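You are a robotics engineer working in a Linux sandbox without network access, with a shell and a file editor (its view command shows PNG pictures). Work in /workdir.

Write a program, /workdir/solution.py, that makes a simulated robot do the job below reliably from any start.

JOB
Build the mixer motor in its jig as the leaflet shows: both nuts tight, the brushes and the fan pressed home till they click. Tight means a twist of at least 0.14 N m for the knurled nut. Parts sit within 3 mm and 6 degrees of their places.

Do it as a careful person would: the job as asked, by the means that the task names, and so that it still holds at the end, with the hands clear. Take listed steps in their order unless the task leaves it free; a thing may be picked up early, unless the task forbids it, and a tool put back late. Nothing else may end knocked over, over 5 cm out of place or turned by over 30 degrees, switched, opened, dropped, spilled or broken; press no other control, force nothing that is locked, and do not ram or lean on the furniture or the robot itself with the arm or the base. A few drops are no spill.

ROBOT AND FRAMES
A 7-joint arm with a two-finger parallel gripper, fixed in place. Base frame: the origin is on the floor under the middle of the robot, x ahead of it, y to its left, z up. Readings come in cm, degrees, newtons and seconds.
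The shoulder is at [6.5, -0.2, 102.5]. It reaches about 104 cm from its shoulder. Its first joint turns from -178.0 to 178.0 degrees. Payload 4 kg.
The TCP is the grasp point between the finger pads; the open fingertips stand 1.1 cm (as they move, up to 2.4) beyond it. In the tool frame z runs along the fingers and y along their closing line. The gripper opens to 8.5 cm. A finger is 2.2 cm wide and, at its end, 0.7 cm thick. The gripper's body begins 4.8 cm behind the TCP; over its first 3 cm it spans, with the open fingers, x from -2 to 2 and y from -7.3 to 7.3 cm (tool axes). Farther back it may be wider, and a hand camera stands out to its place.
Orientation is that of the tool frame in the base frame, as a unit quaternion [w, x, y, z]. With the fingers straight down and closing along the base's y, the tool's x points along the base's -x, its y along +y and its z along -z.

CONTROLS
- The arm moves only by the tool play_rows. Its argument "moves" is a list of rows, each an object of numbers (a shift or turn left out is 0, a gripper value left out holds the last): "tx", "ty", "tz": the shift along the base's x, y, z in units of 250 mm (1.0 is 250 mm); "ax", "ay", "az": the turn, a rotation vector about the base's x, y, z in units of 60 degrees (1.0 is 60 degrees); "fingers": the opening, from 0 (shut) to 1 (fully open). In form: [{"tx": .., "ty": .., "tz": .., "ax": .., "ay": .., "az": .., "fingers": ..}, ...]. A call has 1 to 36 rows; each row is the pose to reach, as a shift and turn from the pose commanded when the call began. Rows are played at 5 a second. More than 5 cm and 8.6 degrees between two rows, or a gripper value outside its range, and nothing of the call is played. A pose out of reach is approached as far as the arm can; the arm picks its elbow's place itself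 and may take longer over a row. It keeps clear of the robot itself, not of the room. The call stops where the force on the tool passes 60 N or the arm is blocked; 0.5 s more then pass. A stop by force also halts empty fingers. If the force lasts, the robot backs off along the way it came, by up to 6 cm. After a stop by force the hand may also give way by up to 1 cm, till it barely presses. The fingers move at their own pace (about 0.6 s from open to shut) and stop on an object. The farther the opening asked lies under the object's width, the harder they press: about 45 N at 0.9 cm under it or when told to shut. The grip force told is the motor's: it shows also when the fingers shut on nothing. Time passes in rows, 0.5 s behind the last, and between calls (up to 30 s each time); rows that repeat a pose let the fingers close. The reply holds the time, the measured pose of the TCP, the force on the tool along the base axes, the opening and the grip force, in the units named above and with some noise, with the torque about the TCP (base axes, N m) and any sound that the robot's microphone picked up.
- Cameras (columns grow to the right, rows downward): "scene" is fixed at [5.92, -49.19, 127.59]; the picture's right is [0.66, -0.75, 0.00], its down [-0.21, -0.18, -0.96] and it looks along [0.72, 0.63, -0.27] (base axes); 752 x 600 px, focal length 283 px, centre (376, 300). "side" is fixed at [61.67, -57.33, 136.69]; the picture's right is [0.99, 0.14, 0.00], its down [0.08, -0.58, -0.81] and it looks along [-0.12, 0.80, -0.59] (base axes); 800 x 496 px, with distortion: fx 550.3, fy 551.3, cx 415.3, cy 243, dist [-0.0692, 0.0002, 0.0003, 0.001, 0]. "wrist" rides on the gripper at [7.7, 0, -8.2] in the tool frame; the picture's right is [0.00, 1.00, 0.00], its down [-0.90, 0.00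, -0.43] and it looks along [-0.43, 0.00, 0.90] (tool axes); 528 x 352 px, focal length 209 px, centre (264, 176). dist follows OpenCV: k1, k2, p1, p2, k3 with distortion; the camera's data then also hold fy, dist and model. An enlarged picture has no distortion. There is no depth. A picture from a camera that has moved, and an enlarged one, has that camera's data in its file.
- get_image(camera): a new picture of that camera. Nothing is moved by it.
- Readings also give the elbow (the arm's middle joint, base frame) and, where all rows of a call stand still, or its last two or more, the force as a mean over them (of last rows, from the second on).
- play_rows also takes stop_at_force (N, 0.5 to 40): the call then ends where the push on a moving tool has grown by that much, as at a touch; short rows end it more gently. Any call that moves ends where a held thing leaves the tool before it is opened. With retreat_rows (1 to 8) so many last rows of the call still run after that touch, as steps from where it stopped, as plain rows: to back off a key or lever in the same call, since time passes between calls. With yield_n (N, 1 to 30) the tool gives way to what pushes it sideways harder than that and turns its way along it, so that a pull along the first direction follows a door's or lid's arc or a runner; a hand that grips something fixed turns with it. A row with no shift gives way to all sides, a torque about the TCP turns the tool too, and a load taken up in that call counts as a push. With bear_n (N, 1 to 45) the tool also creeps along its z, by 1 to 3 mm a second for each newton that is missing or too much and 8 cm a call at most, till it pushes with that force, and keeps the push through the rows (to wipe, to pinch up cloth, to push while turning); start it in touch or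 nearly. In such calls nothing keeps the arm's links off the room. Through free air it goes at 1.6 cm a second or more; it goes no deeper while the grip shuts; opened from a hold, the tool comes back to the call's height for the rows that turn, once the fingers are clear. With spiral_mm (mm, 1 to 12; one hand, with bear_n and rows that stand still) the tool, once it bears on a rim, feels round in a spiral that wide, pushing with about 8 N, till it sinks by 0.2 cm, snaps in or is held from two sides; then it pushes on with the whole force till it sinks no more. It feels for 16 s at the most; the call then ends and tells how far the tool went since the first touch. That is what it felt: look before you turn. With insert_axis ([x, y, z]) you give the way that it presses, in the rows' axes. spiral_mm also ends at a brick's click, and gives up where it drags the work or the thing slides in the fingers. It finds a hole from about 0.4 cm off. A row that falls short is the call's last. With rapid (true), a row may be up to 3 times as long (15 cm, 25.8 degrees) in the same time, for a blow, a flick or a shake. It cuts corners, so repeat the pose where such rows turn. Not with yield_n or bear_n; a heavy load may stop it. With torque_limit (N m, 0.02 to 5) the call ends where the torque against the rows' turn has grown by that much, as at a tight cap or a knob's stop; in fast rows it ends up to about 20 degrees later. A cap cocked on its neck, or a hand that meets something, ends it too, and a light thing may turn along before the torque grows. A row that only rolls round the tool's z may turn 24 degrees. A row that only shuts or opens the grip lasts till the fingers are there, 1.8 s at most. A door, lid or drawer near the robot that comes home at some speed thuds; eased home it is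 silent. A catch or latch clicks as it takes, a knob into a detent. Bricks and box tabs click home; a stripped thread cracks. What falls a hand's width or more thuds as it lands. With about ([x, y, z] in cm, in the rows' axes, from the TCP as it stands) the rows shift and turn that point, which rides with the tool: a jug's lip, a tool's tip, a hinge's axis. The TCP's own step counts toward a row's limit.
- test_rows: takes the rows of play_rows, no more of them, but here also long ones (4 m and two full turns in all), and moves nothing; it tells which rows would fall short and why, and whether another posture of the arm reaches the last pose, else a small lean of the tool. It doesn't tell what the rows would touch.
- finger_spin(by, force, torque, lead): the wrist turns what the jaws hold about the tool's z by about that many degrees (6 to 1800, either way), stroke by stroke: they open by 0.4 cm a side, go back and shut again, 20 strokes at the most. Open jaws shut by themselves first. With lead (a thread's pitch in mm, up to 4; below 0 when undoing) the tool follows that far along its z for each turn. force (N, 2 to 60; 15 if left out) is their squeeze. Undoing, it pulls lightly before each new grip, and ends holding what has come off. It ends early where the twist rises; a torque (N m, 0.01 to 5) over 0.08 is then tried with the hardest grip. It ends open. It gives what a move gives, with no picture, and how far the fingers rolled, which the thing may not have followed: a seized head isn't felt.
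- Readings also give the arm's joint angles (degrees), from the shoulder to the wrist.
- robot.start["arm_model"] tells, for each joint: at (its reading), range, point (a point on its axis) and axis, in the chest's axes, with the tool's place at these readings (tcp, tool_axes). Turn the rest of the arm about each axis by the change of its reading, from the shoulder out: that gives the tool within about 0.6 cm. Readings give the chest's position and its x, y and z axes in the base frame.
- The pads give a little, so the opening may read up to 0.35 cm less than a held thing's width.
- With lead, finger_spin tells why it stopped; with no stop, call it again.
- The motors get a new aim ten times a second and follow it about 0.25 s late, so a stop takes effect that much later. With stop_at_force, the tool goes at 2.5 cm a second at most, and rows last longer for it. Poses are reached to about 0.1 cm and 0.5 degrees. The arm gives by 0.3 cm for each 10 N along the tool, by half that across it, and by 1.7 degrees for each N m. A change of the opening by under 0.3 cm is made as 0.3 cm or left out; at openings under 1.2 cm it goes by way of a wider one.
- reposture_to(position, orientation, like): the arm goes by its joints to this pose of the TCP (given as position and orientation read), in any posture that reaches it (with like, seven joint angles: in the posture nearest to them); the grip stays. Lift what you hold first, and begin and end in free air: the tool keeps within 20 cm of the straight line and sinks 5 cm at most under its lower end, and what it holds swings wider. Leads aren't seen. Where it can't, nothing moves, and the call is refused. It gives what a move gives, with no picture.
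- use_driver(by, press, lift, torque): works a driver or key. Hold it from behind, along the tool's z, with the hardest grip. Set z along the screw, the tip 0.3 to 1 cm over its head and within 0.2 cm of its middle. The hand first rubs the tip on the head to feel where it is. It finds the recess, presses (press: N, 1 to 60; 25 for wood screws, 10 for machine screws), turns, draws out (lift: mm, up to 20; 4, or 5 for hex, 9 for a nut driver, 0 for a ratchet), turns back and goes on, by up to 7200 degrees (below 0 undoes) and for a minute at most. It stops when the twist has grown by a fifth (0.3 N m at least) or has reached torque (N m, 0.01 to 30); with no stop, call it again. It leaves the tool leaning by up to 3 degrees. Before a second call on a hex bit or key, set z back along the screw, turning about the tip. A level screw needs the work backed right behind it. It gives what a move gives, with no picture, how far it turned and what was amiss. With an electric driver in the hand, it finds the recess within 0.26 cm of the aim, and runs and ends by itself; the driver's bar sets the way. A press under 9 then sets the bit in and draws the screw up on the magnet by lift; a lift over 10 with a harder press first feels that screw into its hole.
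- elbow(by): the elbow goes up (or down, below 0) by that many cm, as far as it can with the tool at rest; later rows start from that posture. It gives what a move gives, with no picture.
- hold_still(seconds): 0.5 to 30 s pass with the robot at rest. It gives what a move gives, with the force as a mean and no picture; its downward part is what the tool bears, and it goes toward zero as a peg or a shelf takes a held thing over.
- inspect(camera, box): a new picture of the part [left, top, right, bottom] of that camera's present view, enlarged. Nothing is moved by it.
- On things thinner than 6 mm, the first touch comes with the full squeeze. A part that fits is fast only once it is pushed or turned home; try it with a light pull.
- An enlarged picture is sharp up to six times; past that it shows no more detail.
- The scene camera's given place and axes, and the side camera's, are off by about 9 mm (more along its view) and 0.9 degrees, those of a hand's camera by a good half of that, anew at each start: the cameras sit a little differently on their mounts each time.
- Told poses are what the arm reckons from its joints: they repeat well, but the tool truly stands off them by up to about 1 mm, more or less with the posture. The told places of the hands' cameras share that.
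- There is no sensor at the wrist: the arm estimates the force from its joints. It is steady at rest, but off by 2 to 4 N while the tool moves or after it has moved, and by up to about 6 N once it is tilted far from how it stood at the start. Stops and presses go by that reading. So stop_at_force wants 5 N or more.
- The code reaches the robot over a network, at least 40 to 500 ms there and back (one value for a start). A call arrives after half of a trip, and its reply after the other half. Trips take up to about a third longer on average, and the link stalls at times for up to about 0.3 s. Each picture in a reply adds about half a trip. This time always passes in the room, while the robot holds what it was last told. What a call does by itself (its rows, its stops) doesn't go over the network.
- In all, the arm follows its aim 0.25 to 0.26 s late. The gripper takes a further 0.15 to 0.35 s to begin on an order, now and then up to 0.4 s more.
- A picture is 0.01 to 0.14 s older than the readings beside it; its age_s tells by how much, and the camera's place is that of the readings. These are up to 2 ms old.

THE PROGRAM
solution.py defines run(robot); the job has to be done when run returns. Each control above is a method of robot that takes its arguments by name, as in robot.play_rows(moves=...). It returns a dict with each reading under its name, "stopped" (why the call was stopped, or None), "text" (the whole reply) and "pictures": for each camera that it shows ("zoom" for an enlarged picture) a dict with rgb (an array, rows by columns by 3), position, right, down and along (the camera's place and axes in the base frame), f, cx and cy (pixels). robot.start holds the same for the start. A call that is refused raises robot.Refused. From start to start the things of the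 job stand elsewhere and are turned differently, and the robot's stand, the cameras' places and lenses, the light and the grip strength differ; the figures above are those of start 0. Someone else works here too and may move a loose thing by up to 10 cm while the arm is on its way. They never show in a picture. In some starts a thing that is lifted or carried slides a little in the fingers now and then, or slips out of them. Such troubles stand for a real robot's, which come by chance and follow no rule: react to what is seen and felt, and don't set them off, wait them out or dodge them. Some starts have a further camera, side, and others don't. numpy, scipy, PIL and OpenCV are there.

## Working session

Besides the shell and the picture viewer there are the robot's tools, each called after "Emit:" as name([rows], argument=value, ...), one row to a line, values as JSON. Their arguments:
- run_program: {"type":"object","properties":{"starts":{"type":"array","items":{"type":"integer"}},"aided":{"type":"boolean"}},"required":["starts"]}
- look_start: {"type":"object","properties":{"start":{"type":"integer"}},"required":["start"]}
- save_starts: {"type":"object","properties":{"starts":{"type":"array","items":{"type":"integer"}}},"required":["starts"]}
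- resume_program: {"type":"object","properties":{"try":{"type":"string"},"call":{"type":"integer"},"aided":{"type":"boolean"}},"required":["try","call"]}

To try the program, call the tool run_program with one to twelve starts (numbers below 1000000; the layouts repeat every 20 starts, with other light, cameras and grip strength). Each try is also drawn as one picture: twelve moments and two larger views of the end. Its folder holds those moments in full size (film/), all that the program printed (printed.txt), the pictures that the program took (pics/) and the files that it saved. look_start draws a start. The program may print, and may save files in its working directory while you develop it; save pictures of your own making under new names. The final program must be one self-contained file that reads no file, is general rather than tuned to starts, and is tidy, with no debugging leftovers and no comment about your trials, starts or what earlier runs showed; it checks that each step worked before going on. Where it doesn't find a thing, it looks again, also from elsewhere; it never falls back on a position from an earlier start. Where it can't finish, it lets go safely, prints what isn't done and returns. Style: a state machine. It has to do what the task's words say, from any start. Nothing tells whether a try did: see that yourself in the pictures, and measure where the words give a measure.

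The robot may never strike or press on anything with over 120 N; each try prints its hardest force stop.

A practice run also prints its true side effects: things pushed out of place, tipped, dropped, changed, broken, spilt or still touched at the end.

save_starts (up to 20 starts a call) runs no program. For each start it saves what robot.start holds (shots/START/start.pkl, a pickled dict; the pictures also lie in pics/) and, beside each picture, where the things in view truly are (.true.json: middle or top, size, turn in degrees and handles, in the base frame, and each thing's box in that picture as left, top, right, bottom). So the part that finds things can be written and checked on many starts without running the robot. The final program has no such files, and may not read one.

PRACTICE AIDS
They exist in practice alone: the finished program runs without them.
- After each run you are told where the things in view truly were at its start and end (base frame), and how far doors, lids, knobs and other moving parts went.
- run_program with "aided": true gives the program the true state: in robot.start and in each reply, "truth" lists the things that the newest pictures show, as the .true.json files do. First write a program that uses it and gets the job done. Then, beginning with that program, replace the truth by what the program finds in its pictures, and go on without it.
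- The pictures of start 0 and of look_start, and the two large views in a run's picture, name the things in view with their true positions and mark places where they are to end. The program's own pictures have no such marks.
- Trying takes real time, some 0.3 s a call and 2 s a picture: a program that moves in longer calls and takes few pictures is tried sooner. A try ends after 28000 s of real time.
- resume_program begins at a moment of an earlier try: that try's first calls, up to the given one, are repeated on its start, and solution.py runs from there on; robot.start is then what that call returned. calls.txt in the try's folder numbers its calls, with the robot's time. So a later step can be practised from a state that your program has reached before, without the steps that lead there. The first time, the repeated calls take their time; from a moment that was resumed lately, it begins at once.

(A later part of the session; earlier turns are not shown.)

```bash
cd /workdir && cat src/30_vision.py src/40_arm.py src/45_world.py
```

```text
# ---------------------------------------------------------------- fitting solids to pictures

class View:
    """A picture of the hand camera, with the pose and opening that the hand had."""

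    def __init__(self, picture, tool, opening, eye):
        self.rgb = np.ascontiguousarray(picture["rgb"][..., :3])
        self.f, self.centre = picture["f"], np.array([picture["cx"], picture["cy"]]) - 0.5
        self.tool, self.opening, self.eye = tool, opening, eye
        self.size = np.array(self.rgb.shape[1::-1])
        self.floor = 0.35 * float(self.rgb.mean()) + 5
        self.blurred, self.fields = {}, {}

    @property
    def camera(self):
        return self.tool @ self.eye.mount

    def pixels(self, local):
        return local[..., :2] / np.maximum(local[..., 2:], 1e-3) * self.f + self.centre

    def project(self, points):
        return self.pixels(carry(inv(self.camera), points))

    def holds(self, pixels, margin=3):
        return ((pixels > margin) & (pixels < self.size - 1 - margin)).all(-1)

    def smooth(self, blur):
        if blur not in self.blurred:
            if len(self.blurred) > 2:
                self.blurred.clear()
            self.blurred[blur] = cv2.GaussianBlur(self.rgb.astype(np.float32), (0, 0), blur)
        return self.blurred[blur]

    def sample(self, pixels, blur):
        grid = pixels.astype(np.float32)
        return cv2.remap(self.smooth(blur), grid[..., 0], grid[..., 1], cv2.INTER_LINEAR,
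                         borderMode=cv2.BORDER_REPLICATE)

    def edge_field(self, pixel):
        """Edge directions as doubled angles, in cells of about this many pixels."""
        shrink = 2 ** (max(0, round(2 * math.log2(pixel))) / 2)
        if shrink not in self.fields:
            small = cv2.resize(self.smooth(0.4 * shrink + 0.4), None, fx=1 / shrink, fy=1 / shrink,
                               interpolation=cv2.INTER_LINEAR)
            level = cv2.blur(small.mean(-1), (3, 3))[..., None] + self.floor
            gx, gy = (cv2.Sobel(small, cv2.CV_32F, *d, scale=0.25) / level for d in ((1, 0), (0, 1)))
            xx, yy, xy = (gx * gx).sum(-1), (gy * gy).sum(-1), (gx * gy).sum(-1)
            field = np.dstack([xx - yy, 2 * xy]) / (xx + yy + 0.12 ** 2)[..., None]
            self.fields[shrink] = cv2.GaussianBlur(field, (0, 0), 0.7)
        return self.fields[shrink], shrink

    def behind_hand(self, points):
        """Which points (in the tool's frame) the fingers may hide."""
        low, high, _ = hand_boxes(self.opening)
        eye = self.eye.mount[:3, 3]
        enter, leave = ray_span(eye, (points - eye)[:, None], low[SEEN_BOXES] - self.eye.doubt,
                                high[SEEN_BOXES] + self.eye.doubt)
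        return ((enter < leave) & (enter > 0) & (enter < 1)).any(1)

    def visible(self, solid, placed, others=()):
        """The contour points of a solid that this picture shows."""
        eye = self.camera[:3, 3]
        local_eye = carry(inv(placed), eye)
        edges = solid.contours(local_eye)
        edges = edges[self.holds(self.project(carry(placed, edges[:, :3])))]
        edges = edges[~self.behind_hand(carry(inv(self.tool) @ placed, edges[:, :3]))]
        edges = edges[~solid.hides(edges[:, :3] + 1.5 * solid.cell * edges[:, 6:], local_eye)]
        for other, at in others:
            lifted = carry(inv(at) @ placed, edges[:, :3] + 0.08 * edges[:, 6:])
            edges = edges[~other.hides(lifted, carry(inv(at), eye))]
        return edges


class Trace:
    """The contour of a solid in one view, and the picture's edges that lie beside it."""

    def __init__(self, view, edges, to_camera, reach):
        self.view, self.edges, self.points = view, edges, edges[:, :3]
        local = carry(to_camera, self.points)
        self.origin = view.pixels(local)
        along = view.pixels(local + 0.01 * edges[:, 3:6] @ to_camera[:3, :3].T) - self.origin
        along /= np.linalg.norm(along, axis=1, keepdims=True) + 1e-12
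        self.normal = along[:, ::-1] * (1, -1)
        self.scale = view.f / np.median(local[:, 2])
        step = max(1.0, reach * self.scale / 16)
        count = max(4, math.ceil(reach * self.scale / step))
        self.offsets = np.arange(-count - 2, count + 3) * step
        line = self.origin[:, None] + self.offsets[:, None] * self.normal[:, None]
        blur = round(0.8 * step * 2) / 2
        left, mid, right = (view.sample(line + k * 1.5 * step * along[:, None], blur) for k in (-1, 0, 1))
        mean = (left + mid + right) / 3
        level = mean[:, 1:-1].mean(-1) + view.floor
        across = np.linalg.norm(mean[:, 2:] - mean[:, :-2], axis=-1) / level
        lengthwise = np.linalg.norm(right - left, axis=-1)[:, 1:-1] / 1.5 / level
        before, here, after = across[:, :-2], across[:, 1:-1], across[:, 2:]
        power = np.maximum(here - lengthwise[:, 1:-1], 0) ** 2
        self.strength = np.where((here > before) & (here >= after), power / (power + 0.06 ** 2), 0)
        bend = np.minimum(before - 2 * here + after, -1e-9)
        self.found = self.offsets[2:-2] + step * np.clip(0.5 * (before - after) / bend, -0.5, 0.5)

    def place(self, to_camera):
        return ((self.view.pixels(carry(to_camera, self.points)) - self.origin) * self.normal).sum(1)

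    def match(self, place, spread):
        """For each point the way to its likeliest edge (cm), and that edge's weight."""
        gap = (self.found - place[:, None]) / self.scale
        spread = max(spread, 0.8 / self.scale)
        weight = self.strength * np.exp(-0.5 * (gap / spread) ** 2)
        best = (np.arange(len(gap)), weight.argmax(1))
        return gap[best], weight[best]


def align(sights, sigma, reach, start=None, finest=0.022):
    """Fit parameters with a prior of spread `sigma`, so that solids lie on the edges of pictures.

    A sight is (view, solid, function from the parameters to the solid's pose, what may hide it).
    Returns the parameters and the share of the contour that found an edge.
    """
    sigma = np.asarray(sigma, float)
    x = np.zeros(len(sigma)) if start is None else np.array(start, float)
    spread, traces = reach / 2, []
    while True:
        traces = []
        for view, solid, placing, others in sights:
            edges = view.visible(solid, placing(x), others)
            if len(edges) > 8:
                traces.append((Trace(view, edges, inv(view.camera) @ placing(x), 2.5 * spread), placing))
        if not traces:
            return x, 0.0
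        frames = [inv(trace.view.camera) for trace, _ in traces]
        for _ in range(6):
            rows, gaps, weights = [], [], []
            for (trace, placing), frame in zip(traces, frames):
                place = trace.place(frame @ placing(x))
                gap, weight = trace.match(place, spread)
                rows.append(np.stack([trace.place(frame @ placing(x + d)) - place
                                      for d in np.eye(len(x)) * 1e-3], 1) / (1e-3 * trace.scale))
                gaps.append(gap)
                weights.append(weight)
            rows, gaps, weights = np.vstack(rows), np.concatenate(gaps), np.concatenate(weights)
            trust = weights / (3 * spread) ** 2
            normal = rows.T @ (rows * trust[:, None]) + np.diag(sigma ** -2)
            x = x + np.linalg.solve(normal, rows.T @ (gaps * trust) - x / sigma ** 2)
        if spread <= finest:
            return x, float(weights.mean())
        spread = max(finest, spread * 0.55)


def sweep(solid, placed, offsets, views, grain, others=(), most=160):
    """How well the solid's contour lies on edges when it is moved by each of the offsets."""
    total, count = np.zeros(len(offsets)), 0.0
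    for view in views:
        edges = view.visible(solid, placed, others)
        if len(edges) < 12:
            continue
        weight = len(edges)
        edges = edges[np.linspace(0, len(edges) - 1, min(most, len(edges))).astype(int)]
        frame = inv(view.camera)
        local = carry(frame @ placed, edges[:, :3])
        along = view.pixels(local + 0.01 * edges[:, 3:6] @ (frame @ placed)[:3, :3].T) - view.pixels(local)
        angle = 2 * np.arctan2(along[:, 1], along[:, 0])
        field, shrink = view.edge_field(0.7 * grain * view.f / np.median(local[:, 2]))
        moved = local.astype(np.float32) + (offsets @ frame[:3, :3].T).astype(np.float32)[:, None]
        grid = ((view.pixels(moved) + 0.5) / shrink - 0.5).astype(np.float32)
        found = cv2.remap(field, grid[..., 0], grid[..., 1], cv2.INTER_LINEAR)
        total -= weight * (found[..., 0] @ np.cos(angle) + found[..., 1] @ np.sin(angle)) / len(edges)
        count += weight
    return total / max(count, 1)


def lattice(reach, grain, depth=0.0):
    across = np.arange(-round(reach / grain), round(reach / grain) + 1) * grain
    up = np.arange(-round(depth / grain), round(depth / grain) + 1) * grain
    return np.stack(np.meshgrid(across, across, up), -1).reshape(-1, 3)


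def search(solid, guess, views, reach, grain, yaws=(0,), depth=0.0, others=(), floor=-math.inf):
    """The best pose above the floor among shifts of the guess and turns about the vertical, and its score."""
    offsets, spare = lattice(reach, grain, depth), carry(guess, solid.skin)[:, 2].min() - floor
    guess = shift(z=max(-spare, 0)) @ guess
    offsets, best = offsets[offsets[:, 2] >= -max(spare, 0)], (guess, -1.0)
    for yaw in yaws:
        placed = pose(guess[:3, 3], turn(Z, yaw) @ guess[:3, :3])
        scores = sweep(solid, placed, offsets, views, grain, others)
        if scores.max() > best[1]:
            best = (pose(offsets[scores.argmax()]) @ placed, float(scores.max()))
    return best


def nudged(placed, six, pivot=(0, 0, 0)):
    """A pose shifted along and turned about the outer frame's axes, round a point of its own."""
    point = carry(placed, pivot)
    return pose(point) @ twist(six) @ pose(-point) @ placed


def farthest(solid, a, b):
    """How far any point of a solid moves from one pose to the other."""
    return float(np.linalg.norm(carry(a, solid.skin) - carry(b, solid.skin), axis=1).max())


def refine(solid, guess, views, sigma, reach, others=()):
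    def placing(x):
        return nudged(guess, x, solid.middle)
    x, share = align([(view, solid, placing, others) for view in views], sigma, reach)
    return placing(x), share


# ---------------------------------------------------------------- the arm

FULL_OPEN = 8.5


class Trouble(Exception):
    """Something went otherwise than planned. `remedy` is the state that deals with it."""

    def __init__(self, what, remedy="recover"):
        super().__init__(what)
        self.remedy = remedy


class Eye:
    """Where the hand camera sits on the tool, as told and as calibrated, and how it renders the table's blue."""

    def __init__(self, told):
        self.told, self.mount, self.doubt = told, told, 1.0
        self.table = None


def camera_pose(picture):
    axes = np.column_stack([picture["right"], picture["down"], picture["along"]])
    return pose(picture["position"], Rotation.from_matrix(axes).as_matrix())


class Arm:
    def __init__(self, robot):
        self.robot, self.heard, self.gripping = robot, [], False
        self.read(robot.start)
        self.aim, self.asked = self.tool, self.opening
        model, chest = robot.start["arm_model"], np.array(robot.start["chest position"])
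        points = np.array(model["point"]) + chest
        self.shoulder = np.r_[points[0, :2], points[1, 2]]
        self.upper_arm = np.linalg.norm(points[3] - points[1])
        self.forearm = np.linalg.norm(points[5] - points[3])
        self.hand = np.linalg.norm(np.array(model["tcp"]) + chest - points[5])
        self.lens = robot.start["pictures"]["wrist"]
        self.eye = Eye(inv(self.tool) @ camera_pose(self.lens))

    def read(self, reply):
        w, x, y, z = reply["orientation"]
        self.tool = pose(reply["position"], Rotation.from_quat([x, y, z, w]).as_matrix())
        self.force, self.torque = np.array(reply["ft_force"]), np.array(reply["torque"])
        self.opening, self.joints = reply["width"], reply["joint angles"]
        self.stopped, self.text = reply["stopped"], reply["text"]
        self.listen(reply)
        return reply

    def listen(self, reply):
        for line in re.findall(r"^heard: (.*)$", reply["text"], re.MULTILINE):
            self.heard = self.heard + re.findall(r"\w+", line)
        return reply

    @property
    def shied(self):
        """Whether the last move ended only because the arm came near the robot's own stand."""
        return "robot's body" in (self.stopped or "")

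    @property
    def twisted(self):
        """Whether the wrist or the shoulder has gone over into its mirrored posture, where it soon meets its limits."""
        return self.joints[5] < 0 and abs(self.joints[4]) > 95 or abs(self.joints[2]) > 90

    # -- what the arm can reach

    def polar(self, tool):
        """Bearing, distance and height round the shoulder, then the tool's lean (two numbers) and roll."""
        offset = tool[:3, 3] - self.shoulder
        local = turn(Z, -heading(offset)) @ tool[:3, :3]
        lean = swing(-Z, local[:, 2])
        return np.r_[heading(offset), np.hypot(*offset[:2]), tool[2, 3], rotvec(lean)[:2], heading(lean.T @ local[:, 0])]

    def here(self):
        """The tool's polar pose, its roll counted on past half a turn as the wrist has it."""
        polar = self.polar(self.tool)
        if abs(polar[5]) > 140 and polar[5] * self.joints[6] < 0:
            polar[5] -= 360 * np.sign(polar[5])
        return polar

    def from_polar(self, polar):
        bearing, distance, height, lean_x, lean_y, roll = polar
        lean = Rotation.from_rotvec([lean_x, lean_y, 0], degrees=True).as_matrix()
        position = np.r_[(self.shoulder + turn(Z, bearing) @ X * distance)[:2], height]
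        return pose(position, turn(Z, bearing) @ lean @ tool_down(roll))

    def spare(self, tool):
        """How much reach is to spare (cm), at the elbow or at the wrist."""
        x, y, z = (tool[:3, 3] - self.hand * tool[:3, 2] - self.shoulder).tolist()
        out, length, a, b = math.hypot(x, y), math.hypot(x, y, z), self.upper_arm, self.forearm
        droop = math.acos(min(1.0, max(-1.0, (b * b + length * length - a * a) / (2 * b * length)))) - math.asin(z / length)
        fold = between((x, y, -out * math.tan(droop)) if droop < math.pi / 2 else -Z, tool[:3, 2])
        return min(a + b - 0.6 - length, length - 27, out - 20, (114 - fold) / 3)

    # -- moving

    def play(self, poses, opening=None, base=None, **options):
        """Play poses as rows. They count from the measured pose unless `base` is given."""
        base = self.tool if base is None else base
        if opening is not None:
            self.asked = float(np.clip(opening, 0, FULL_OPEN))
        for first in range(0, len(poses), 36):
            rows = []
            for p in poses[first:first + 36]:
                numbers = np.r_[(p[:3, 3] - base[:3, 3]) / 25, rotvec(p @ inv(base)) / 60]
                rows.append(dict(zip(("tx", "ty", "tz", "ax", "ay", "az"), map(float, numbers))))
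                if opening is not None:
                    rows[-1]["fingers"] = self.asked / FULL_OPEN
                if len(rows) > 1 and np.linalg.norm(numbers[3:]) > 2.9:
                    break
            self.read(self.robot.play_rows(moves=rows, **options))
            base = self.aim = self.tool if self.stopped else poses[first + len(rows) - 1]
            if self.gripping and (self.opening < self.asked + 0.1 or "left the tool" in (self.stopped or "")):
                note("LOST", width=self.opening, asked=self.asked, at=self.tool[:3, 3], text=self.stopped, heard=self.heard)
                self.gripping = False
                raise Trouble("the part slipped out of the fingers", "slipped")
            if self.stopped:
                return False
            if len(rows) < len(poses[first:first + 36]):
                return self.play(poses[first + len(rows):], None, base, **options)
        return True

    @staticmethod
    def line(start, goal, step=4.0, angle=7.5):
        count = max(1, math.ceil(apart(start, goal) / step), math.ceil(np.linalg.norm(rotvec(goal @ inv(start))) / angle))
        return [blend(start, goal, (i + 1) / count) for i in range(count)]

    def go(self, goal, step=4.0, opening=None, **options):
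        return self.play(self.line(self.tool, goal, step), opening, **options)

    def push(self, offset, step=0.2, **options):
        """Move the commanded pose on by an offset, whatever the tool has met."""
        return self.play(self.line(self.aim, pose(offset) @ self.aim, step), base=self.aim, **options)

    def set_fingers(self, opening):
        self.play([self.aim], opening, base=self.aim)

    def raise_elbow(self, slack):
        """Bring the elbow back to its top if the upper arm has turned by more than `slack`."""
        if slack < abs(self.joints[2]) < 90:
            self.read(self.robot.elbow(by=25))

    def reposture(self, roll=None):
        """Go by the joints into the usual posture, elbow up and wrist unturned, at a pose close by."""
        bearing, _, height, _, _, rolled = self.polar(self.tool).tolist()
        roll = np.clip(rolled, -140, 140) if roll is None else roll
        for distance, rise, turned_to in itertools.product((45, 51, 40), (0, 5), (roll, 0, 90, -90)):
            goal = self.from_polar([bearing, distance, height + rise, 0, 0, turned_to])
            x, y, z, w = Rotation.from_matrix(goal[:3, :3]).as_quat().tolist()
            with contextlib.suppress(self.robot.Refused):
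                self.read(self.robot.reposture_to(position=goal[:3, 3].tolist(), orientation=[w, x, y, z],
                                                  like=[bearing, 10, 0, 90, 0, 80, float(turned_to)]))
                note("REPOSTURE", joints=self.joints, how=(distance, rise, turned_to))
                self.aim = self.tool
                return
        note("REPOSTURE refused", joints=self.joints)

    # -- seeing

    def look(self, box):
        picture = self.listen(self.robot.inspect(camera="wrist", box=[int(round(b)) for b in box]))["pictures"]["zoom"]
        camera = camera_pose(picture)
        return View(picture, camera @ inv(self.eye.told), self.opening, self.eye)

    def look_at(self, points, margin=0.6):
        """An enlarged picture that takes in these points."""
        height, width = self.lens["rgb"].shape[:2]
        local = carry(inv(self.tool @ self.eye.mount), points)
        depth = np.maximum(local[:, 2:], 3.0)
        pixels = local[:, :2] / depth * self.lens["f"] + (self.lens["cx"], self.lens["cy"])
        pixels = np.clip(pixels, 0, (width, height))
        rim = margin * self.lens["f"] / depth.min()
        share = np.clip(((np.ptp(pixels, axis=0) + 2 * rim) / (width, height)).max(), 1 / 6, 0.9)
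        size = share * np.array([width, height])
        corner = np.clip((pixels.min(0) + pixels.max(0) - size) / 2, 0, (width, height) - size)
        return self.look(np.r_[corner, corner + size])


# ---------------------------------------------------------------- what stands on the bench, and ways past it

class Thing:
    def __init__(self, kind, placed):
        self.kind, self.pose = kind, placed
        self.fitted, self.examined, self.doubted, self.flat = False, False, False, True
        self.shifts = self.misses = 0
        self.tried = []         # poses of the tool from which picking it up has failed

    @property
    def solid(self):
        return SOLIDS[self.kind]

    @property
    def skin(self):
        return carry(self.pose, self.solid.skin)

    @property
    def centre(self):
        return carry(self.pose, self.solid.middle)


class Bench:
    def __init__(self, height):
        self.height, self.outline = height, np.zeros((0, 2))
        self.things, self.mirages = [], []

    def all(self, kind):
        return [thing for thing in self.things if thing.kind == kind]

    def loose(self):
        return [thing for thing in self.things if thing.kind in GRIPS and not thing.fitted]

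    def support(self, points, kind=None):
        """The height of the table, jig or board at these points, or of a peg that this kind would sit on."""
        height = np.full(points.shape[:-1], float(self.height))
        for thing in self.all("jig") + self.all("board"):
            local, plate = carry(inv(thing.pose), points)[..., :2], thing.solid.prisms[0]
            height[(np.abs(local) < plate.half).all(-1)] = self.height + plate.z1
            for peg in PEGS if thing.kind == "board" and kind in ("bearing", "nut") else ():
                height[np.linalg.norm(local - peg, axis=-1) < 1.0] = self.height + (1.4 if kind == "bearing" else 2.0)
        return height

    def screens(self, near, *ignored):
        """The things that may hide something near this point."""
        return [(thing.solid, thing.pose) for thing in self.things
                if thing not in ignored and np.linalg.norm(thing.centre - near) < thing.solid.size + 16]


class Room:
    """The free space over the bench, with some things left out and perhaps a load in the hand."""

    def __init__(self, bench, *ignored, load=None):
        self.bench, self.height, self.load = bench, bench.height, load
        self.points = np.vstack([thing.skin for thing in bench.things if thing not in ignored] + [np.full((1, 3), 1e3)])
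        self.tree = cKDTree(self.points)

    def hand_gap(self, tool, opening, most=3.0):
        return hand_gap(tool, opening, self.points, most)

    def lowest(self, tool, opening):
        """The height of the lowest point of the hand and its load."""
        return min(hand_lowest(tool, opening), math.inf if self.load is None else carry(tool, self.load)[:, 2].min())

    def gap(self, tool, opening, most=3.0):
        gap = min(self.hand_gap(tool, opening, most), self.lowest(tool, opening) - self.height)
        if self.load is not None:
            gap = min(gap, self.tree.query(carry(tool, self.load), distance_upper_bound=most)[0].min())
        return gap


def strain(arm, tool):
    """What a pose costs the arm: little in the middle of its range, infinity beyond it."""
    spare, bearing = arm.spare(tool), heading(tool[:3, 3] - arm.shoulder)
    if spare < 0 or abs(bearing) > 112:
        return math.inf
    roll = math.degrees(math.atan2(tool[1, 0] + tool[0, 1], tool[0, 0] - tool[1, 1]))
    return max(0, 3 - spare) / 3 + (wrap(roll - bearing) / 150) ** 4


def eased(arm, start, goal, pace):
    """Poses from one polar pose to another, gently started and ended."""
    way = goal - start
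    shift_rows = np.linalg.norm([math.radians(way[0]) * max(start[1], goal[1]), way[1], way[2]]) / pace
    turn_rows = (abs(way[0] + way[5]) + np.hypot(*way[3:5]) * (1 + abs(way[5]) / 90)) / 7.5
    rows = max(shift_rows, turn_rows)
    if rows < 0.005:
        return []
    steps = np.r_[0.3, 0.7, np.ones(max(0, math.ceil(rows - 2))), 0.7, 0.3] if rows > 1 else np.ones(2)
    return [arm.from_polar(start + way * share) for share in np.cumsum(steps) / steps.sum()]


def raised(arm, polar, level):
    """The polar pose at this height, drawn in as far as the arm needs."""
    polar = polar.copy()
    polar[2] = level
    for change in sorted(np.arange(-16, 13, 1.0), key=abs):
        if arm.spare(arm.from_polar(polar + np.eye(6)[1] * change)) > 0.2:
            return polar + np.eye(6)[1] * change
    return polar


def route(arm, room, goal, opening, pace=4.0):
    """A path to the goal that keeps clear of everything: direct, or else over the top."""
    start, end = arm.here(), arm.polar(goal)
    if abs(end[5]) > 175 and abs(start[5] - end[5]) > 300:
        end[5] -= 360 * np.sign(end[5])
    first, last = room.gap(arm.tool, opening), room.gap(goal, opening)

    def leg(a, b, most):
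        """By how much a leg lacks the gap that it needs: `most`, or less near a tight end of the way."""
        checked, slack = eased(arm, a, b, 1.2), 0.0
        if not all(arm.spare(tool) > -0.3 for tool in checked[::3]):
            return -5.0
        for tool in checked:
            need = min(most, first - 0.15 + 0.2 * apart(tool, arm.tool), last - 0.15 + 0.2 * apart(tool, goal))
            slack = min(slack, room.gap(tool, opening, max(need, 0) + 0.1) - need)
        return slack

    if min(first, last) > 1 and leg(start, end, 2.2) >= 0:
        return eased(arm, start, end, pace)
    best, best_slack = None, -math.inf
    for level in max(start[2], end[2]) + np.arange(0, 40, 3.0):
        up, over = raised(arm, start, level), raised(arm, end, level)
        for corners in ([start, up, over, end],
                        [start, up, np.r_[up[0], min(up[1], 52), level, 0, 0, up[5]],
                         np.r_[over[0], min(over[1], 52), level, 0, 0, over[5]], over, end]):
            needs = [min(first, 0.8) - 0.15] + [2.2] * (len(corners) - 3) + [min(last, 0.8) - 0.15]
            worst = min(leg(a, b, need) for a, b, need in zip(corners, corners[1:], needs))
            if worst > best_slack + 0.05 or worst >= 0:
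                best, best_slack = corners, worst
            if worst >= 0:
                break
        if best_slack >= 0:
            break
    if best_slack < -0.6:
        raise Trouble("no free way for the arm")
    return [tool for a, b in zip(best, best[1:]) for tool in eased(arm, a, b, pace)]
```

```bash
cd /workdir && cat src/48_colour.py src/50_survey.py src/55_census.py
```

```text
# ---------------------------------------------------------------- colours, measured against the table's blue

def ramp(x, start, end):
    return np.clip((x - start) / (end - start), 0, 1)


def table_colour(pictures):
    """The mean colour of the bluest things in sight."""
    pixels = np.vstack([rgb[::4, ::4, :3].reshape(-1, 3) for rgb in pictures]).astype(np.float32) + 2
    pixels = pixels[pixels.sum(1) > np.percentile(pixels.sum(1), 25)]
    blueness = pixels[:, 2] / pixels[:, 0]
    return np.median(pixels[blueness > np.percentile(blueness, 85) * 0.9], axis=0)


HUES = {
    "table": lambda light, warm, green: ramp(warm, 0.32, 0.18) * ramp(light, -1.2, -0.8),
    "pale": lambda light, warm, green: ramp(warm, 0.2, 0.36) * ramp(warm, 0.85, 0.7) * ramp(light, -0.7, -0.3),
    "dark": lambda light, warm, green: ramp(light - np.clip(warm, 0, 0.4), -0.7, -1.1) * ramp(warm, 1.1, 0.8),
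    "wood": lambda light, warm, green: ramp(warm, 0.7, 0.85) * ramp(warm, 1.4, 1.2) * ramp(green, 0, 0.03) * ramp(light, -0.8, -0.5),
    "brown": lambda light, warm, green: ramp(warm, 0.7, 0.85) * ramp(green, 0.04, 0.01) * ramp(green, -0.17, -0.11),
    "red": lambda light, warm, green: ramp(warm, 0.7, 1.0) * ramp(green, -0.1, -0.2),
    "copper": lambda light, warm, green: ramp(warm, 1.1, 1.3) * ramp(green, -0.17, -0.08),
}


def hue_map(view, *hues):
    """How far each pixel has one of these hues, from 0 to 1."""
    r, g, b = np.moveaxis(np.log((cv2.GaussianBlur(view.rgb, (0, 0), 0.7).astype(np.float32) + 2) / view.eye.table), -1, 0)
    light, warm = (r + g + b) / 3, r - b
    table = np.abs(warm) < 0.15
    if table.mean() > 0.05:
        light = light - np.percentile(light[table], 60)
    return np.minimum(sum(HUES[hue](light, warm, g - (r + b) / 2) for hue in hues), 1).astype(np.float32)


def silhouette(view, solid, placed, grow=0.0):
    """The pixels that a solid covers, with a rim of `grow` cm."""
    local = carry(inv(view.camera) @ placed, solid.skin)
    local = local[local[:, 2] > 3]
    pixels = np.round(view.pixels(local)).astype(int)
    mask = np.zeros(view.rgb.shape[:2], np.uint8)
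    inside = view.holds(pixels, -1)
    if not inside.any():
        return mask > 0
    mask[pixels[inside, 1], pixels[inside, 0]] = 1
    scale = view.f / local[inside, 2].min()
    bridge = 1.7 * solid.step * scale + 1
    mask = cv2.distanceTransform(1 - mask, cv2.DIST_L2, 3) <= bridge + grow * scale
    return binary_fill_holes(cv2.distanceTransform(mask.astype(np.uint8), cv2.DIST_L2, 3) > bridge)


# ---------------------------------------------------------------- survey and calibration

def on_plane(view, pixels, height):
    camera = view.camera
    rays = np.c_[(pixels - view.centre) / view.f, np.ones(len(pixels))] @ camera[:3, :3].T
    return camera[:3, 3] + rays * (height - camera[2, 3]) / np.minimum(rays[:, 2:], -1e-3)


def table_height(views):
    """The height at which the views agree best on the marks of the blue table top."""
    marks = []
    for view in views:
        grey = np.log(view.smooth(1.5).sum(-1) + 10)
        table = cv2.blur(hue_map(view, "table"), (21, 21)) > 0.8
        marks.append(np.where(table, np.clip(grey - cv2.GaussianBlur(grey, (0, 0), 6), -0.1, 0.1), 0).astype(np.float32))
    pixels = np.stack(np.meshgrid(np.arange(4, views[0].size[0], 6), np.arange(4, views[0].size[1], 6)), -1).reshape(-1, 2)
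    heights = views[0].camera[2, 3] - np.arange(22, 65, 0.4)
    scores = np.zeros(len(heights))
    for i, view in enumerate(views):
        own = marks[i][pixels[:, 1], pixels[:, 0]]
        spots = pixels[own != 0]
        for other, mark in zip(views[i + 1:i + 4], marks[i + 1:i + 4]):
            if len(spots) > 50 and apart(other.tool, view.tool) > 5:
                grid = np.stack([other.project(on_plane(view, spots, z)) for z in heights]).astype(np.float32)
                scores += cv2.remap(mark, grid[..., 0], grid[..., 1], cv2.INTER_LINEAR) @ own[own != 0]
    return float(heights[scores.argmax()])


def find_jig(views, table):
    """The best match to the jig among the patches of bare wood."""
    best = (None, 0.0)
    for view in views:
        wood = cv2.blur(hue_map(view, "wood"), (3, 3)) > 0.5
        for patch in cv2.findContours(wood.astype(np.uint8), cv2.RETR_EXTERNAL, cv2.CHAIN_APPROX_SIMPLE)[0]:
            outline = on_plane(view, patch[:, 0].astype(float), table + 1.5)[:, :2].astype(np.float32)
            (x, y), (length, width), angle = cv2.minAreaRect(outline)
            if length < width:
                length, width, angle = width, length, angle + 90
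            if abs(length - 15.5) < 3 and abs(width - 10.5) < 3:
                found = search(SOLIDS["jig"], pose((x, y, table), turn(Z, angle)), [view], 1.8, 0.3, (-3, 0, 3), 1.8)
                best = max(best, found, key=lambda pair: pair[1])
    return best[0]


def calibrate(eye, views, jig):
    """Set the camera's mount so that all views agree on the jig. Returns the jig's pose and the misfit."""
    solid = SOLIDS["jig"]
    marks = np.array([(a * 6.5, b * 4, 1.8) for a in (1, -1) for b in (1, -1)] + [(*at, 1.8) for at in FEET])
    seen = []
    for view in views:
        placed, _ = search(solid, jig, [view], 2.4, 0.3, (-2.5, 0, 2.5), 2.1)
        placed, share = refine(solid, placed, [view], (1, 1, 1, 1.5, 1.5, 2), 0.5)
        if share > 0.4:
            seen.append((view, view.project(carry(placed, marks))))
    if len(seen) < 5:
        return jig, math.inf
    sigma = np.array([0.6, 0.6, 0.9, 0.6, 0.6, 0.6, 3, 3, 3, 5])

    def unpack(x):
        return eye.told @ twist(x[:6]), nudged(jig, np.r_[x[6:9], 0, 0, x[9]])

    def misfits(x):
        mount, placed = unpack(x)
        local = [carry(inv(view.tool @ mount) @ placed, marks) for view, _ in seen]
        return np.concatenate([((view.pixels(p) - pixels) * p[:, 2:] / view.f).ravel() for (view, pixels), p in zip(seen, local)])

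    x = least_squares(lambda x: np.r_[misfits(x) / 0.08, x / sigma], np.zeros(10), loss="soft_l1").x
    eye.mount, placed = unpack(x)
    eye.doubt = 0.25
    return placed, float(np.median(np.abs(misfits(x))))


# ---------------------------------------------------------------- finding the things on the bench

# How many there are of a kind, its hues, the attitudes in which it rests, and those in which it may lie
# after a fall; each attitude with the turn about the vertical after which it looks the same (0: any turn).
Kind = namedtuple("Kind", "count hues rests falls", defaults=([],))
UPRIGHT, LYING, INVERTED = np.eye(3), turn(Y, 90), turn(Y, 180)
KINDS = {
    "board": Kind(1, ("wood",), [(UPRIGHT, 360)]),
    "block": Kind(1, ("brown",), [(UPRIGHT, 90)]),
    "armature": Kind(1, ("dark", "copper", "pale", "wood"), [(LYING, 360)]),
    "field coil": Kind(1, ("dark", "copper", "pale"), [(UPRIGHT, 180)], [(turn(X, 90) @ turn(Z, roll), 180) for roll in (0, 33, -33)]),
    "lower bracket": Kind(1, ("pale",), [(UPRIGHT, 180)], [(turn(X, 98.3), 360), (turn(Y, 92.4), 360)]),
    "upper bracket": Kind(1, ("pale",), [(UPRIGHT, 180)], [(turn(Y, 32.9), 360)]),
    "air baffle": Kind(1, ("pale",), [(UPRIGHT, 180)]),
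    "fan": Kind(1, ("pale",), [(UPRIGHT, 30)]),
    "brush": Kind(2, ("red",), [(UPRIGHT, 360)], [(turn(Y, -90), 90)]),
    "bearing": Kind(2, ("pale", "dark"), [(UPRIGHT, 0)]),
    "nut": Kind(2, ("pale",), [(UPRIGHT, 0)], [(INVERTED, 0), (LYING, 360), (turn(Y, 64), 360)]),
    "sleeve": Kind(2, ("dark",), [(UPRIGHT, 0), (LYING, 180)]),
}
ROUND = ("bearing", "armature", "sleeve", "nut")
PIVOTS = {"brush": (-0.85, 0, 0.7), "armature": (0, 0, 7.3)}      # the middle of what shows best, if not of the whole


def at_rest(solid, rotation, point):
    """The pose in which a solid, turned so, has its middle over the point and its foot at the point's height."""
    lowest = (solid.skin @ rotation[2]).min() - solid.cell / 2
    return pose(np.r_[point[:2] - rotation[:2] @ solid.middle, point[2] - lowest], rotation)


def ups(kind, attitudes, near):
    """The directions of a thing's own that may point up in these attitudes; of a round thing's, those nearest to `near`."""
    return [turn(Z, yaw) @ attitude[2] for attitude, _ in attitudes
            for yaw in ([heading(near) - heading(attitude[2])] if kind in ROUND else range(0, 360, KINDS[kind].rests[0][1]))]


def either_end(kind, placed):
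    """The pose and, for a thing whose ends are alike, its reverse; but neither with its top downward."""
    if kind not in ("sleeve", "field coil"):
        return [placed]
    return [one for one in (placed, placed @ shift(z=SOLIDS[kind].high[2]) @ spin(X, 180)) if one[2, 2] > -0.15]


def likely_turns(kind, placed):
    """The pose, and those that a thing of this kind is easily mistaken in."""
    yaws = {"brush": range(0, 360, 30), "armature": (0, 180), "board": (0, 180), "fan": (0, 10, 20)}.get(kind, (0,))
    return [nudged(placed, (0, 0, 0, 0, 0, yaw), PIVOTS.get(kind, (0, 0, 0))) for yaw in yaws]


def other_rests(bench, kind, placed):
    """All the poses in which a thing of this kind could rest where this one is."""
    solid, poses = SOLIDS[kind], []
    pivot = PIVOTS.get(kind, solid.middle)
    point = carry(placed, pivot)
    for attitude, period in KINDS[kind].rests + KINDS[kind].falls:
        for yaw in np.arange(0, period or 1, 15 if kind == "sleeve" else np.clip(90 / solid.size, 10, 30)):
            flat = at_rest(solid, turn(Z, yaw) @ attitude, np.r_[point[:2], bench.support(point, kind)])
            poses.append(pose((point - carry(flat, pivot)) * (1, 1, 0)) @ flat)
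    return poses


def likelihood(bench, kind, placed, views, screens):
    """How far a fit is to be trusted: less where it is mostly hidden, or sunk into what it stands on."""
    solid = SOLIDS[kind]
    shown, whole = (sum(len(view.visible(solid, placed, others)) for view in views) for others in (screens, ()))
    sunk = bench.support(carry(placed, solid.middle), kind) - carry(placed, solid.skin)[:, 2].min()
    return min(1.0, 1.5 * shown / max(whole, 1)) * (0.75 if sunk > 0.8 else 1)


class Chart:
    """What some views show of the bench, laid out on a grid."""

    def __init__(self, bench, views, centre, reach, cell=0.4):
        self.bench, self.views, self.cell = bench, views, cell
        across = np.arange(-reach, reach + cell / 2, cell)
        self.points = np.stack(np.meshgrid(centre[0] + across, centre[1] + across, [bench.height], indexing="ij"), -1)[:, :, 0]
        self.open = [np.ones(view.rgb.shape[:2], np.float32) for view in views]
        self.ground = [hue_map(view, "table", "wood") for view in views]

    def blank(self, thing):
        """Count the pixels of a known thing as telling nothing about others."""
        for view, pixels in zip(self.views, self.open):
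            pixels[silhouette(view, thing.solid, thing.pose, 0.15)] = 0

    def keep_to(self, outline):
        """Count the pixels beyond the table's edge as telling nothing."""
        for view, pixels in zip(self.views, self.open):
            grid = np.stack(np.meshgrid(np.arange(2, view.size[0], 4), np.arange(2, view.size[1], 4)), -1)
            inside = inset(outline, on_plane(view, grid.reshape(-1, 2), self.bench.height)).reshape(grid.shape[:2]) > 0.4
            pixels *= cv2.resize(inside.astype(np.float32), tuple(view.size), interpolation=cv2.INTER_NEAREST)

    def gather(self, maps, points):
        """The mean of the views' maps at these points, and how many views show each."""
        total, count = np.zeros(points.shape[:2], np.float32), np.zeros(points.shape[:2], np.float32)
        for view, values, pixels in zip(self.views, maps, self.open):
            frame = inv(view.camera).astype(np.float32)
            grid = view.pixels(points.astype(np.float32) @ frame[:3, :3].T + frame[:3, 3]).astype(np.float32)
            total += cv2.remap(values * pixels, grid, None, cv2.INTER_LINEAR)
            count += cv2.remap(pixels, grid, None, cv2.INTER_LINEAR)
        return total / np.maximum(count, 0.3), count

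    def hue(self, *hues):
        return self.gather([hue_map(view, *hues) for view in self.views], self.points)

    def bareness(self, thing):
        """How much of bare table or wood the views show where this thing would be; where they show nothing, some."""
        value, count = self.gather(self.ground, (thing.skin + thing.centre)[None] / 2)
        return float(np.where(count > 0.5, value, 0.6).mean())

    def stencil(self, kind, rotation):
        """The top of a thing and a rim round it, in cells: for each, its height (or -1)."""
        solid = SOLIDS[kind]
        skin = solid.skin[solid.skin[:, 0] < 0] if kind == "brush" else solid.skin
        points = carry(at_rest(solid, rotation, np.zeros(3)), skin)
        points = points[points[:, 2] < 8]
        half = int(np.abs(points[:, :2]).max() / self.cell) + 5
        cells = np.round(points[:, :2] / self.cell).astype(int) + half
        top = np.full((2 * half + 1,) * 2, -1, np.float32)
        np.maximum.at(top, tuple(cells.T), points[:, 2])
        top = cv2.morphologyEx(top, cv2.MORPH_CLOSE, np.ones((3, 3) if solid.step > 0.2 else (1, 1)))
        away, nearest = distance_transform_edt(top < 0, return_indices=True)
        return top, np.where((away > 1.1) & (away < 3.1), top[tuple(nearest)], -1)

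    def proposals(self, kind, attitudes, most):
        """Poses at which the kind's hues fill its outline and stop at its rim, the likeliest first."""
        solid, maps = SOLIDS[kind], [hue_map(view, *KINDS[kind].hues) for view in self.views]
        floor = self.points.copy()
        if solid.size < 4:
            floor[..., 2] = self.bench.support(self.points, kind)
        layers, found, allowed = {}, [], inset(self.bench.outline, self.points) > 0
        for rest, period in attitudes:
            best, turns = np.full(allowed.shape, -1.0), np.zeros(allowed.shape)
            for yaw in np.arange(0, period or 1, np.clip(50 / solid.size, 4, 30)):
                means = []
                for heights in self.stencil(kind, turn(Z, yaw) @ rest):
                    levels, total, weight = np.round(heights / 0.8), 0, 0
                    for level in np.unique(levels[heights >= 0]):
                        if level not in layers:
                            value, count = self.gather(maps, floor + 0.8 * level * Z)
                            layers[level] = np.dstack([value, np.ones_like(value)]) * np.minimum(count / 1.5, 1)[..., None]
                        kernel = ((levels == level) & (heights >= 0)).astype(np.float32) / (heights >= 0).sum()
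                        sums = cv2.filter2D(layers[level], -1, kernel, borderType=cv2.BORDER_CONSTANT)
                        total, weight = total + sums[..., 0], weight + sums[..., 1]
                    means.append(total / np.maximum(weight, 0.6))
                score = np.where(allowed, means[0] - 0.7 * means[1], -1)
                turns[score > best] = yaw
                best = np.maximum(best, score)
            peaks = np.argwhere((best > 0.12) & (best == maximum_filter(best, 2 * int(solid.size / 2 / self.cell) + 3)))
            found += [(best[i, j], at_rest(solid, turn(Z, turns[i, j]) @ rest, floor[i, j]), period) for i, j in peaks]
        return sorted(found, key=lambda f: -f[0])[:most]

    def confirm(self, kind, guess, period, *ignored):
        """Fit a proposal to the edges in the views that show it best. Returns the pose and how well it fits."""
        solid = SOLIDS[kind]
        middle = carry(guess, solid.middle)
        points = carry(guess, solid.skin[::max(1, len(solid.skin) // 60)])
        views = sorted(self.views, key=lambda view: between(view.camera[:3, 3] - middle, Z) / 90 - view.holds(view.project(points)).mean())[:4]
        screens = self.bench.screens(middle, *ignored)
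        grain, step = max(0.2, solid.size / 45), np.clip(25 / solid.size, 2, 10)
        tried = [search(solid, start, views, 5 * grain, grain, (-step, 0, step) if period else (0,), 2 * grain, screens)
                 for start in likely_turns(kind, guess)]
        placed, score = max(tried, key=lambda pair: pair[1])
        return placed, score * likelihood(self.bench, kind, placed, views, screens)


def inset(outline, points):
    """How far points lie inside a convex outline."""
    sides = np.roll(outline, -1, 0) - outline
    normals = sides[:, ::-1] * (-1, 1) / np.linalg.norm(sides, axis=1, keepdims=True)
    normals *= np.sign(((outline.mean(0) - outline) * normals).sum(1))[:, None]
    depth = np.full(points.shape[:-1], np.inf)
    for corner, normal in zip(outline, normals):
        depth = np.minimum(depth, (points[..., :2] - corner) @ normal)
    return depth


def table_outline(chart):
    blue, count = chart.hue("table")
    cells = cv2.morphologyEx(((blue > 0.8) & (count > 0.9)).astype(np.uint8), cv2.MORPH_OPEN, np.ones((7, 7)))
    return cv2.convexHull(np.vstack([chart.bench.outline, chart.points[cells > 0][:, :2]]).astype(np.float32))[:, 0]


def find_leaflet(chart, viewer):
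    """The leaflet stands on its long edge and faces the viewer: table before its foot, paper behind."""
    (blue, count), (paper, _) = chart.hue("table"), chart.hue("pale")
    seen = np.minimum(count, 1)
    ahead = chart.points - viewer
    cells = np.arange(-round(26 / chart.cell), round(26 / chart.cell) + 1) * chart.cell
    offsets = np.stack(np.meshgrid(cells, cells, [0.0], indexing="ij"), -1)[:, :, 0]
    best = (0.0, None)
    for yaw in range(0, 360, 3):
        x, y, _ = np.moveaxis(offsets @ turn(Z, yaw), -1, 0)
        sheet = (np.abs(x) < 21) & (y > 0) & (y < 3)
        around = (np.abs(x) < 25) & (np.abs(y) < 3) & ~sheet
        score = sum(cv2.filter2D(hue * seen, -1, (zone / zone.sum()).astype(np.float32), borderType=cv2.BORDER_CONSTANT)
                    for hue, zone in ((paper - blue, sheet), (blue - paper, around)))
        score[ahead @ turn(Z, yaw)[:, 1] < 0.5 * np.hypot(ahead[..., 0], ahead[..., 1])] = 0
        if score.max() > best[0]:
            best = (score.max(), pose(chart.points.reshape(-1, 3)[score.argmax()], turn(Z, yaw) @ turn(X, 62.5)))
    note("leaflet", score=best[0])
    return [Thing("leaflet", best[1])] if best[0] > 1.05 else []


def overlaps(thing, other):
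    """Whether two things would have to fill the same space."""
    small, big = sorted((thing, other), key=lambda one: one.solid.size)
    if np.linalg.norm(thing.centre - other.centre) < 0.6 * small.solid.size + 0.3:
        return True
    return big.solid.covers(carry(inv(big.pose), small.skin)).mean() > 0.35


def census(chart, wanted, earlier):
    """Find the wanted kinds (a list, with repeats) and put them on the bench.

    With an `earlier` chart they are also sought as they lie after a fall, and most of all where it was bare then.
    """
    bench, wanted = chart.bench, list(wanted)
    chart.keep_to(bench.outline)
    for thing in bench.things:
        if thing.kind not in ("jig", "board"):
            chart.blank(thing)
    small = [kind for kind in KINDS if KINDS[kind].count == 2]
    for kinds in [[kind] for kind in KINDS if kind not in small] + [small]:
        found = []
        for kind in set(kinds) & set(wanted):
            groups = [KINDS[kind].rests] + [[attitude] for attitude in KINDS[kind].falls if earlier]
            for hue, guess, period in [one for group in groups for one in chart.proposals(kind, group, 30 if kind in small else 4)]:
                placed, edge = chart.confirm(kind, guess, period)
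                thing = Thing(kind, placed)
                change = max(0.0, earlier.bareness(thing) - chart.bareness(thing)) if earlier else 0.0
                refuted = sum(other.kind == kind and overlaps(thing, other) for other in bench.mirages)
                found.append((edge + 0.3 * hue + 0.4 * change - 0.2 * refuted, thing))
        found.sort(key=lambda pair: -pair[0])
        note("census", kinds=kinds, found=found)
        for score, thing in found:
            if score > 0.36 and thing.kind in wanted and not any(overlaps(thing, other) for other in bench.things):
                wanted.remove(thing.kind)
                bench.things.append(thing)
                if thing.kind != "board":
                    chart.blank(thing)


def still_there(chart, thing):
    placed, score = chart.confirm(thing.kind, thing.pose, 0, thing)
    return score > 0.22 and np.linalg.norm(carry(placed, thing.solid.middle) - thing.centre) < 1.0


def settled(bench, kind, placed):
    """The nearest pose in which the thing rests on its support alone, and by how many cm it differs."""
    solid, options = SOLIDS[kind], []
    middle = carry(placed, solid.middle)
    for up in ups(kind, KINDS[kind].rests + KINDS[kind].falls, placed[2, :3]):
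        flat = at_rest(solid, swing(placed[:3, :3] @ up, Z) @ placed[:3, :3], np.r_[middle[:2], bench.support(middle, kind)])
        options.append((flat, farthest(solid, flat, placed)))
    return min(options, key=lambda pair: pair[1])


def rests_well(kind, rotation):
    return any(between(up, rotation[2, :3]) < 2 for up in ups(kind, KINDS[kind].rests, rotation[2, :3]))


def fit_closely(bench, thing, views):
    """Fit a loose thing to close views. Returns its pose, the share of its contour found, and whether it rests as it should."""
    kind, solid, screens = thing.kind, thing.solid, bench.screens(thing.centre, thing)
    rough = max(0.14, solid.size / 40)

    def best_of(guesses, keep, best=(None, -1.0)):
        tried = [search(solid, guess, views, max(1.15, 6 * rough), rough, (0,), 5 * rough, screens, bench.height - 0.25) for guess in guesses]
        for guess, _ in sorted(tried, key=lambda pair: -pair[1])[:keep]:
            placed, share = refine(solid, guess, views, (0.4, 0.4, 0.4, 6, 6, 5), 0.3, screens)
            best = max(best, (placed, share * likelihood(bench, kind, placed, views, screens)), key=lambda pair: pair[1])
        return best

    def doubtful(placed, share):
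        skin = carry(placed, solid.skin)
        return share < 0.4 or settled(bench, kind, placed)[1] > 0.3 or (bench.support(skin) - skin[:, 2]).max() > 0.3

    best = best_of(likely_turns(kind, thing.pose), 2)
    if doubtful(*best) or kind in ("nut", "sleeve", "brush"):
        best = best_of(other_rests(bench, kind, thing.pose), 3, best)
    tilts = [turn(Z, yaw) @ X * size for size in (0.5, 1) for yaw in range(0, 360, 45)]
    for turns in (tilts, lattice(1, 1, 1) * 0.35, lattice(1, 1, 1) * 0.2):
        if doubtful(*best) and (turns is tilts or best[1] > 0.22):
            best = best_of([nudged(best[0], np.r_[0, 0, 0, one * min(24, 110 / solid.size)], solid.middle) for one in turns], 4, best)
    placed, share = max(either_end(kind, best[0]), key=lambda one: one[:3, 2] @ thing.pose[:3, 2]), best[1]
    flat, off = settled(bench, kind, placed)
    note("free fit", share=share, off=off)
    if off < 0.45:
        flat, flat_share = refine(solid, flat, views, (0.3, 0.3, 0.003, 0.02, 0.02, 3), 0.2, screens)
        if off < 0.3 or flat_share > share - 0.06:
            return flat, flat_share * likelihood(bench, kind, flat, views, screens), rests_well(kind, flat)
    return placed, share, False
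```

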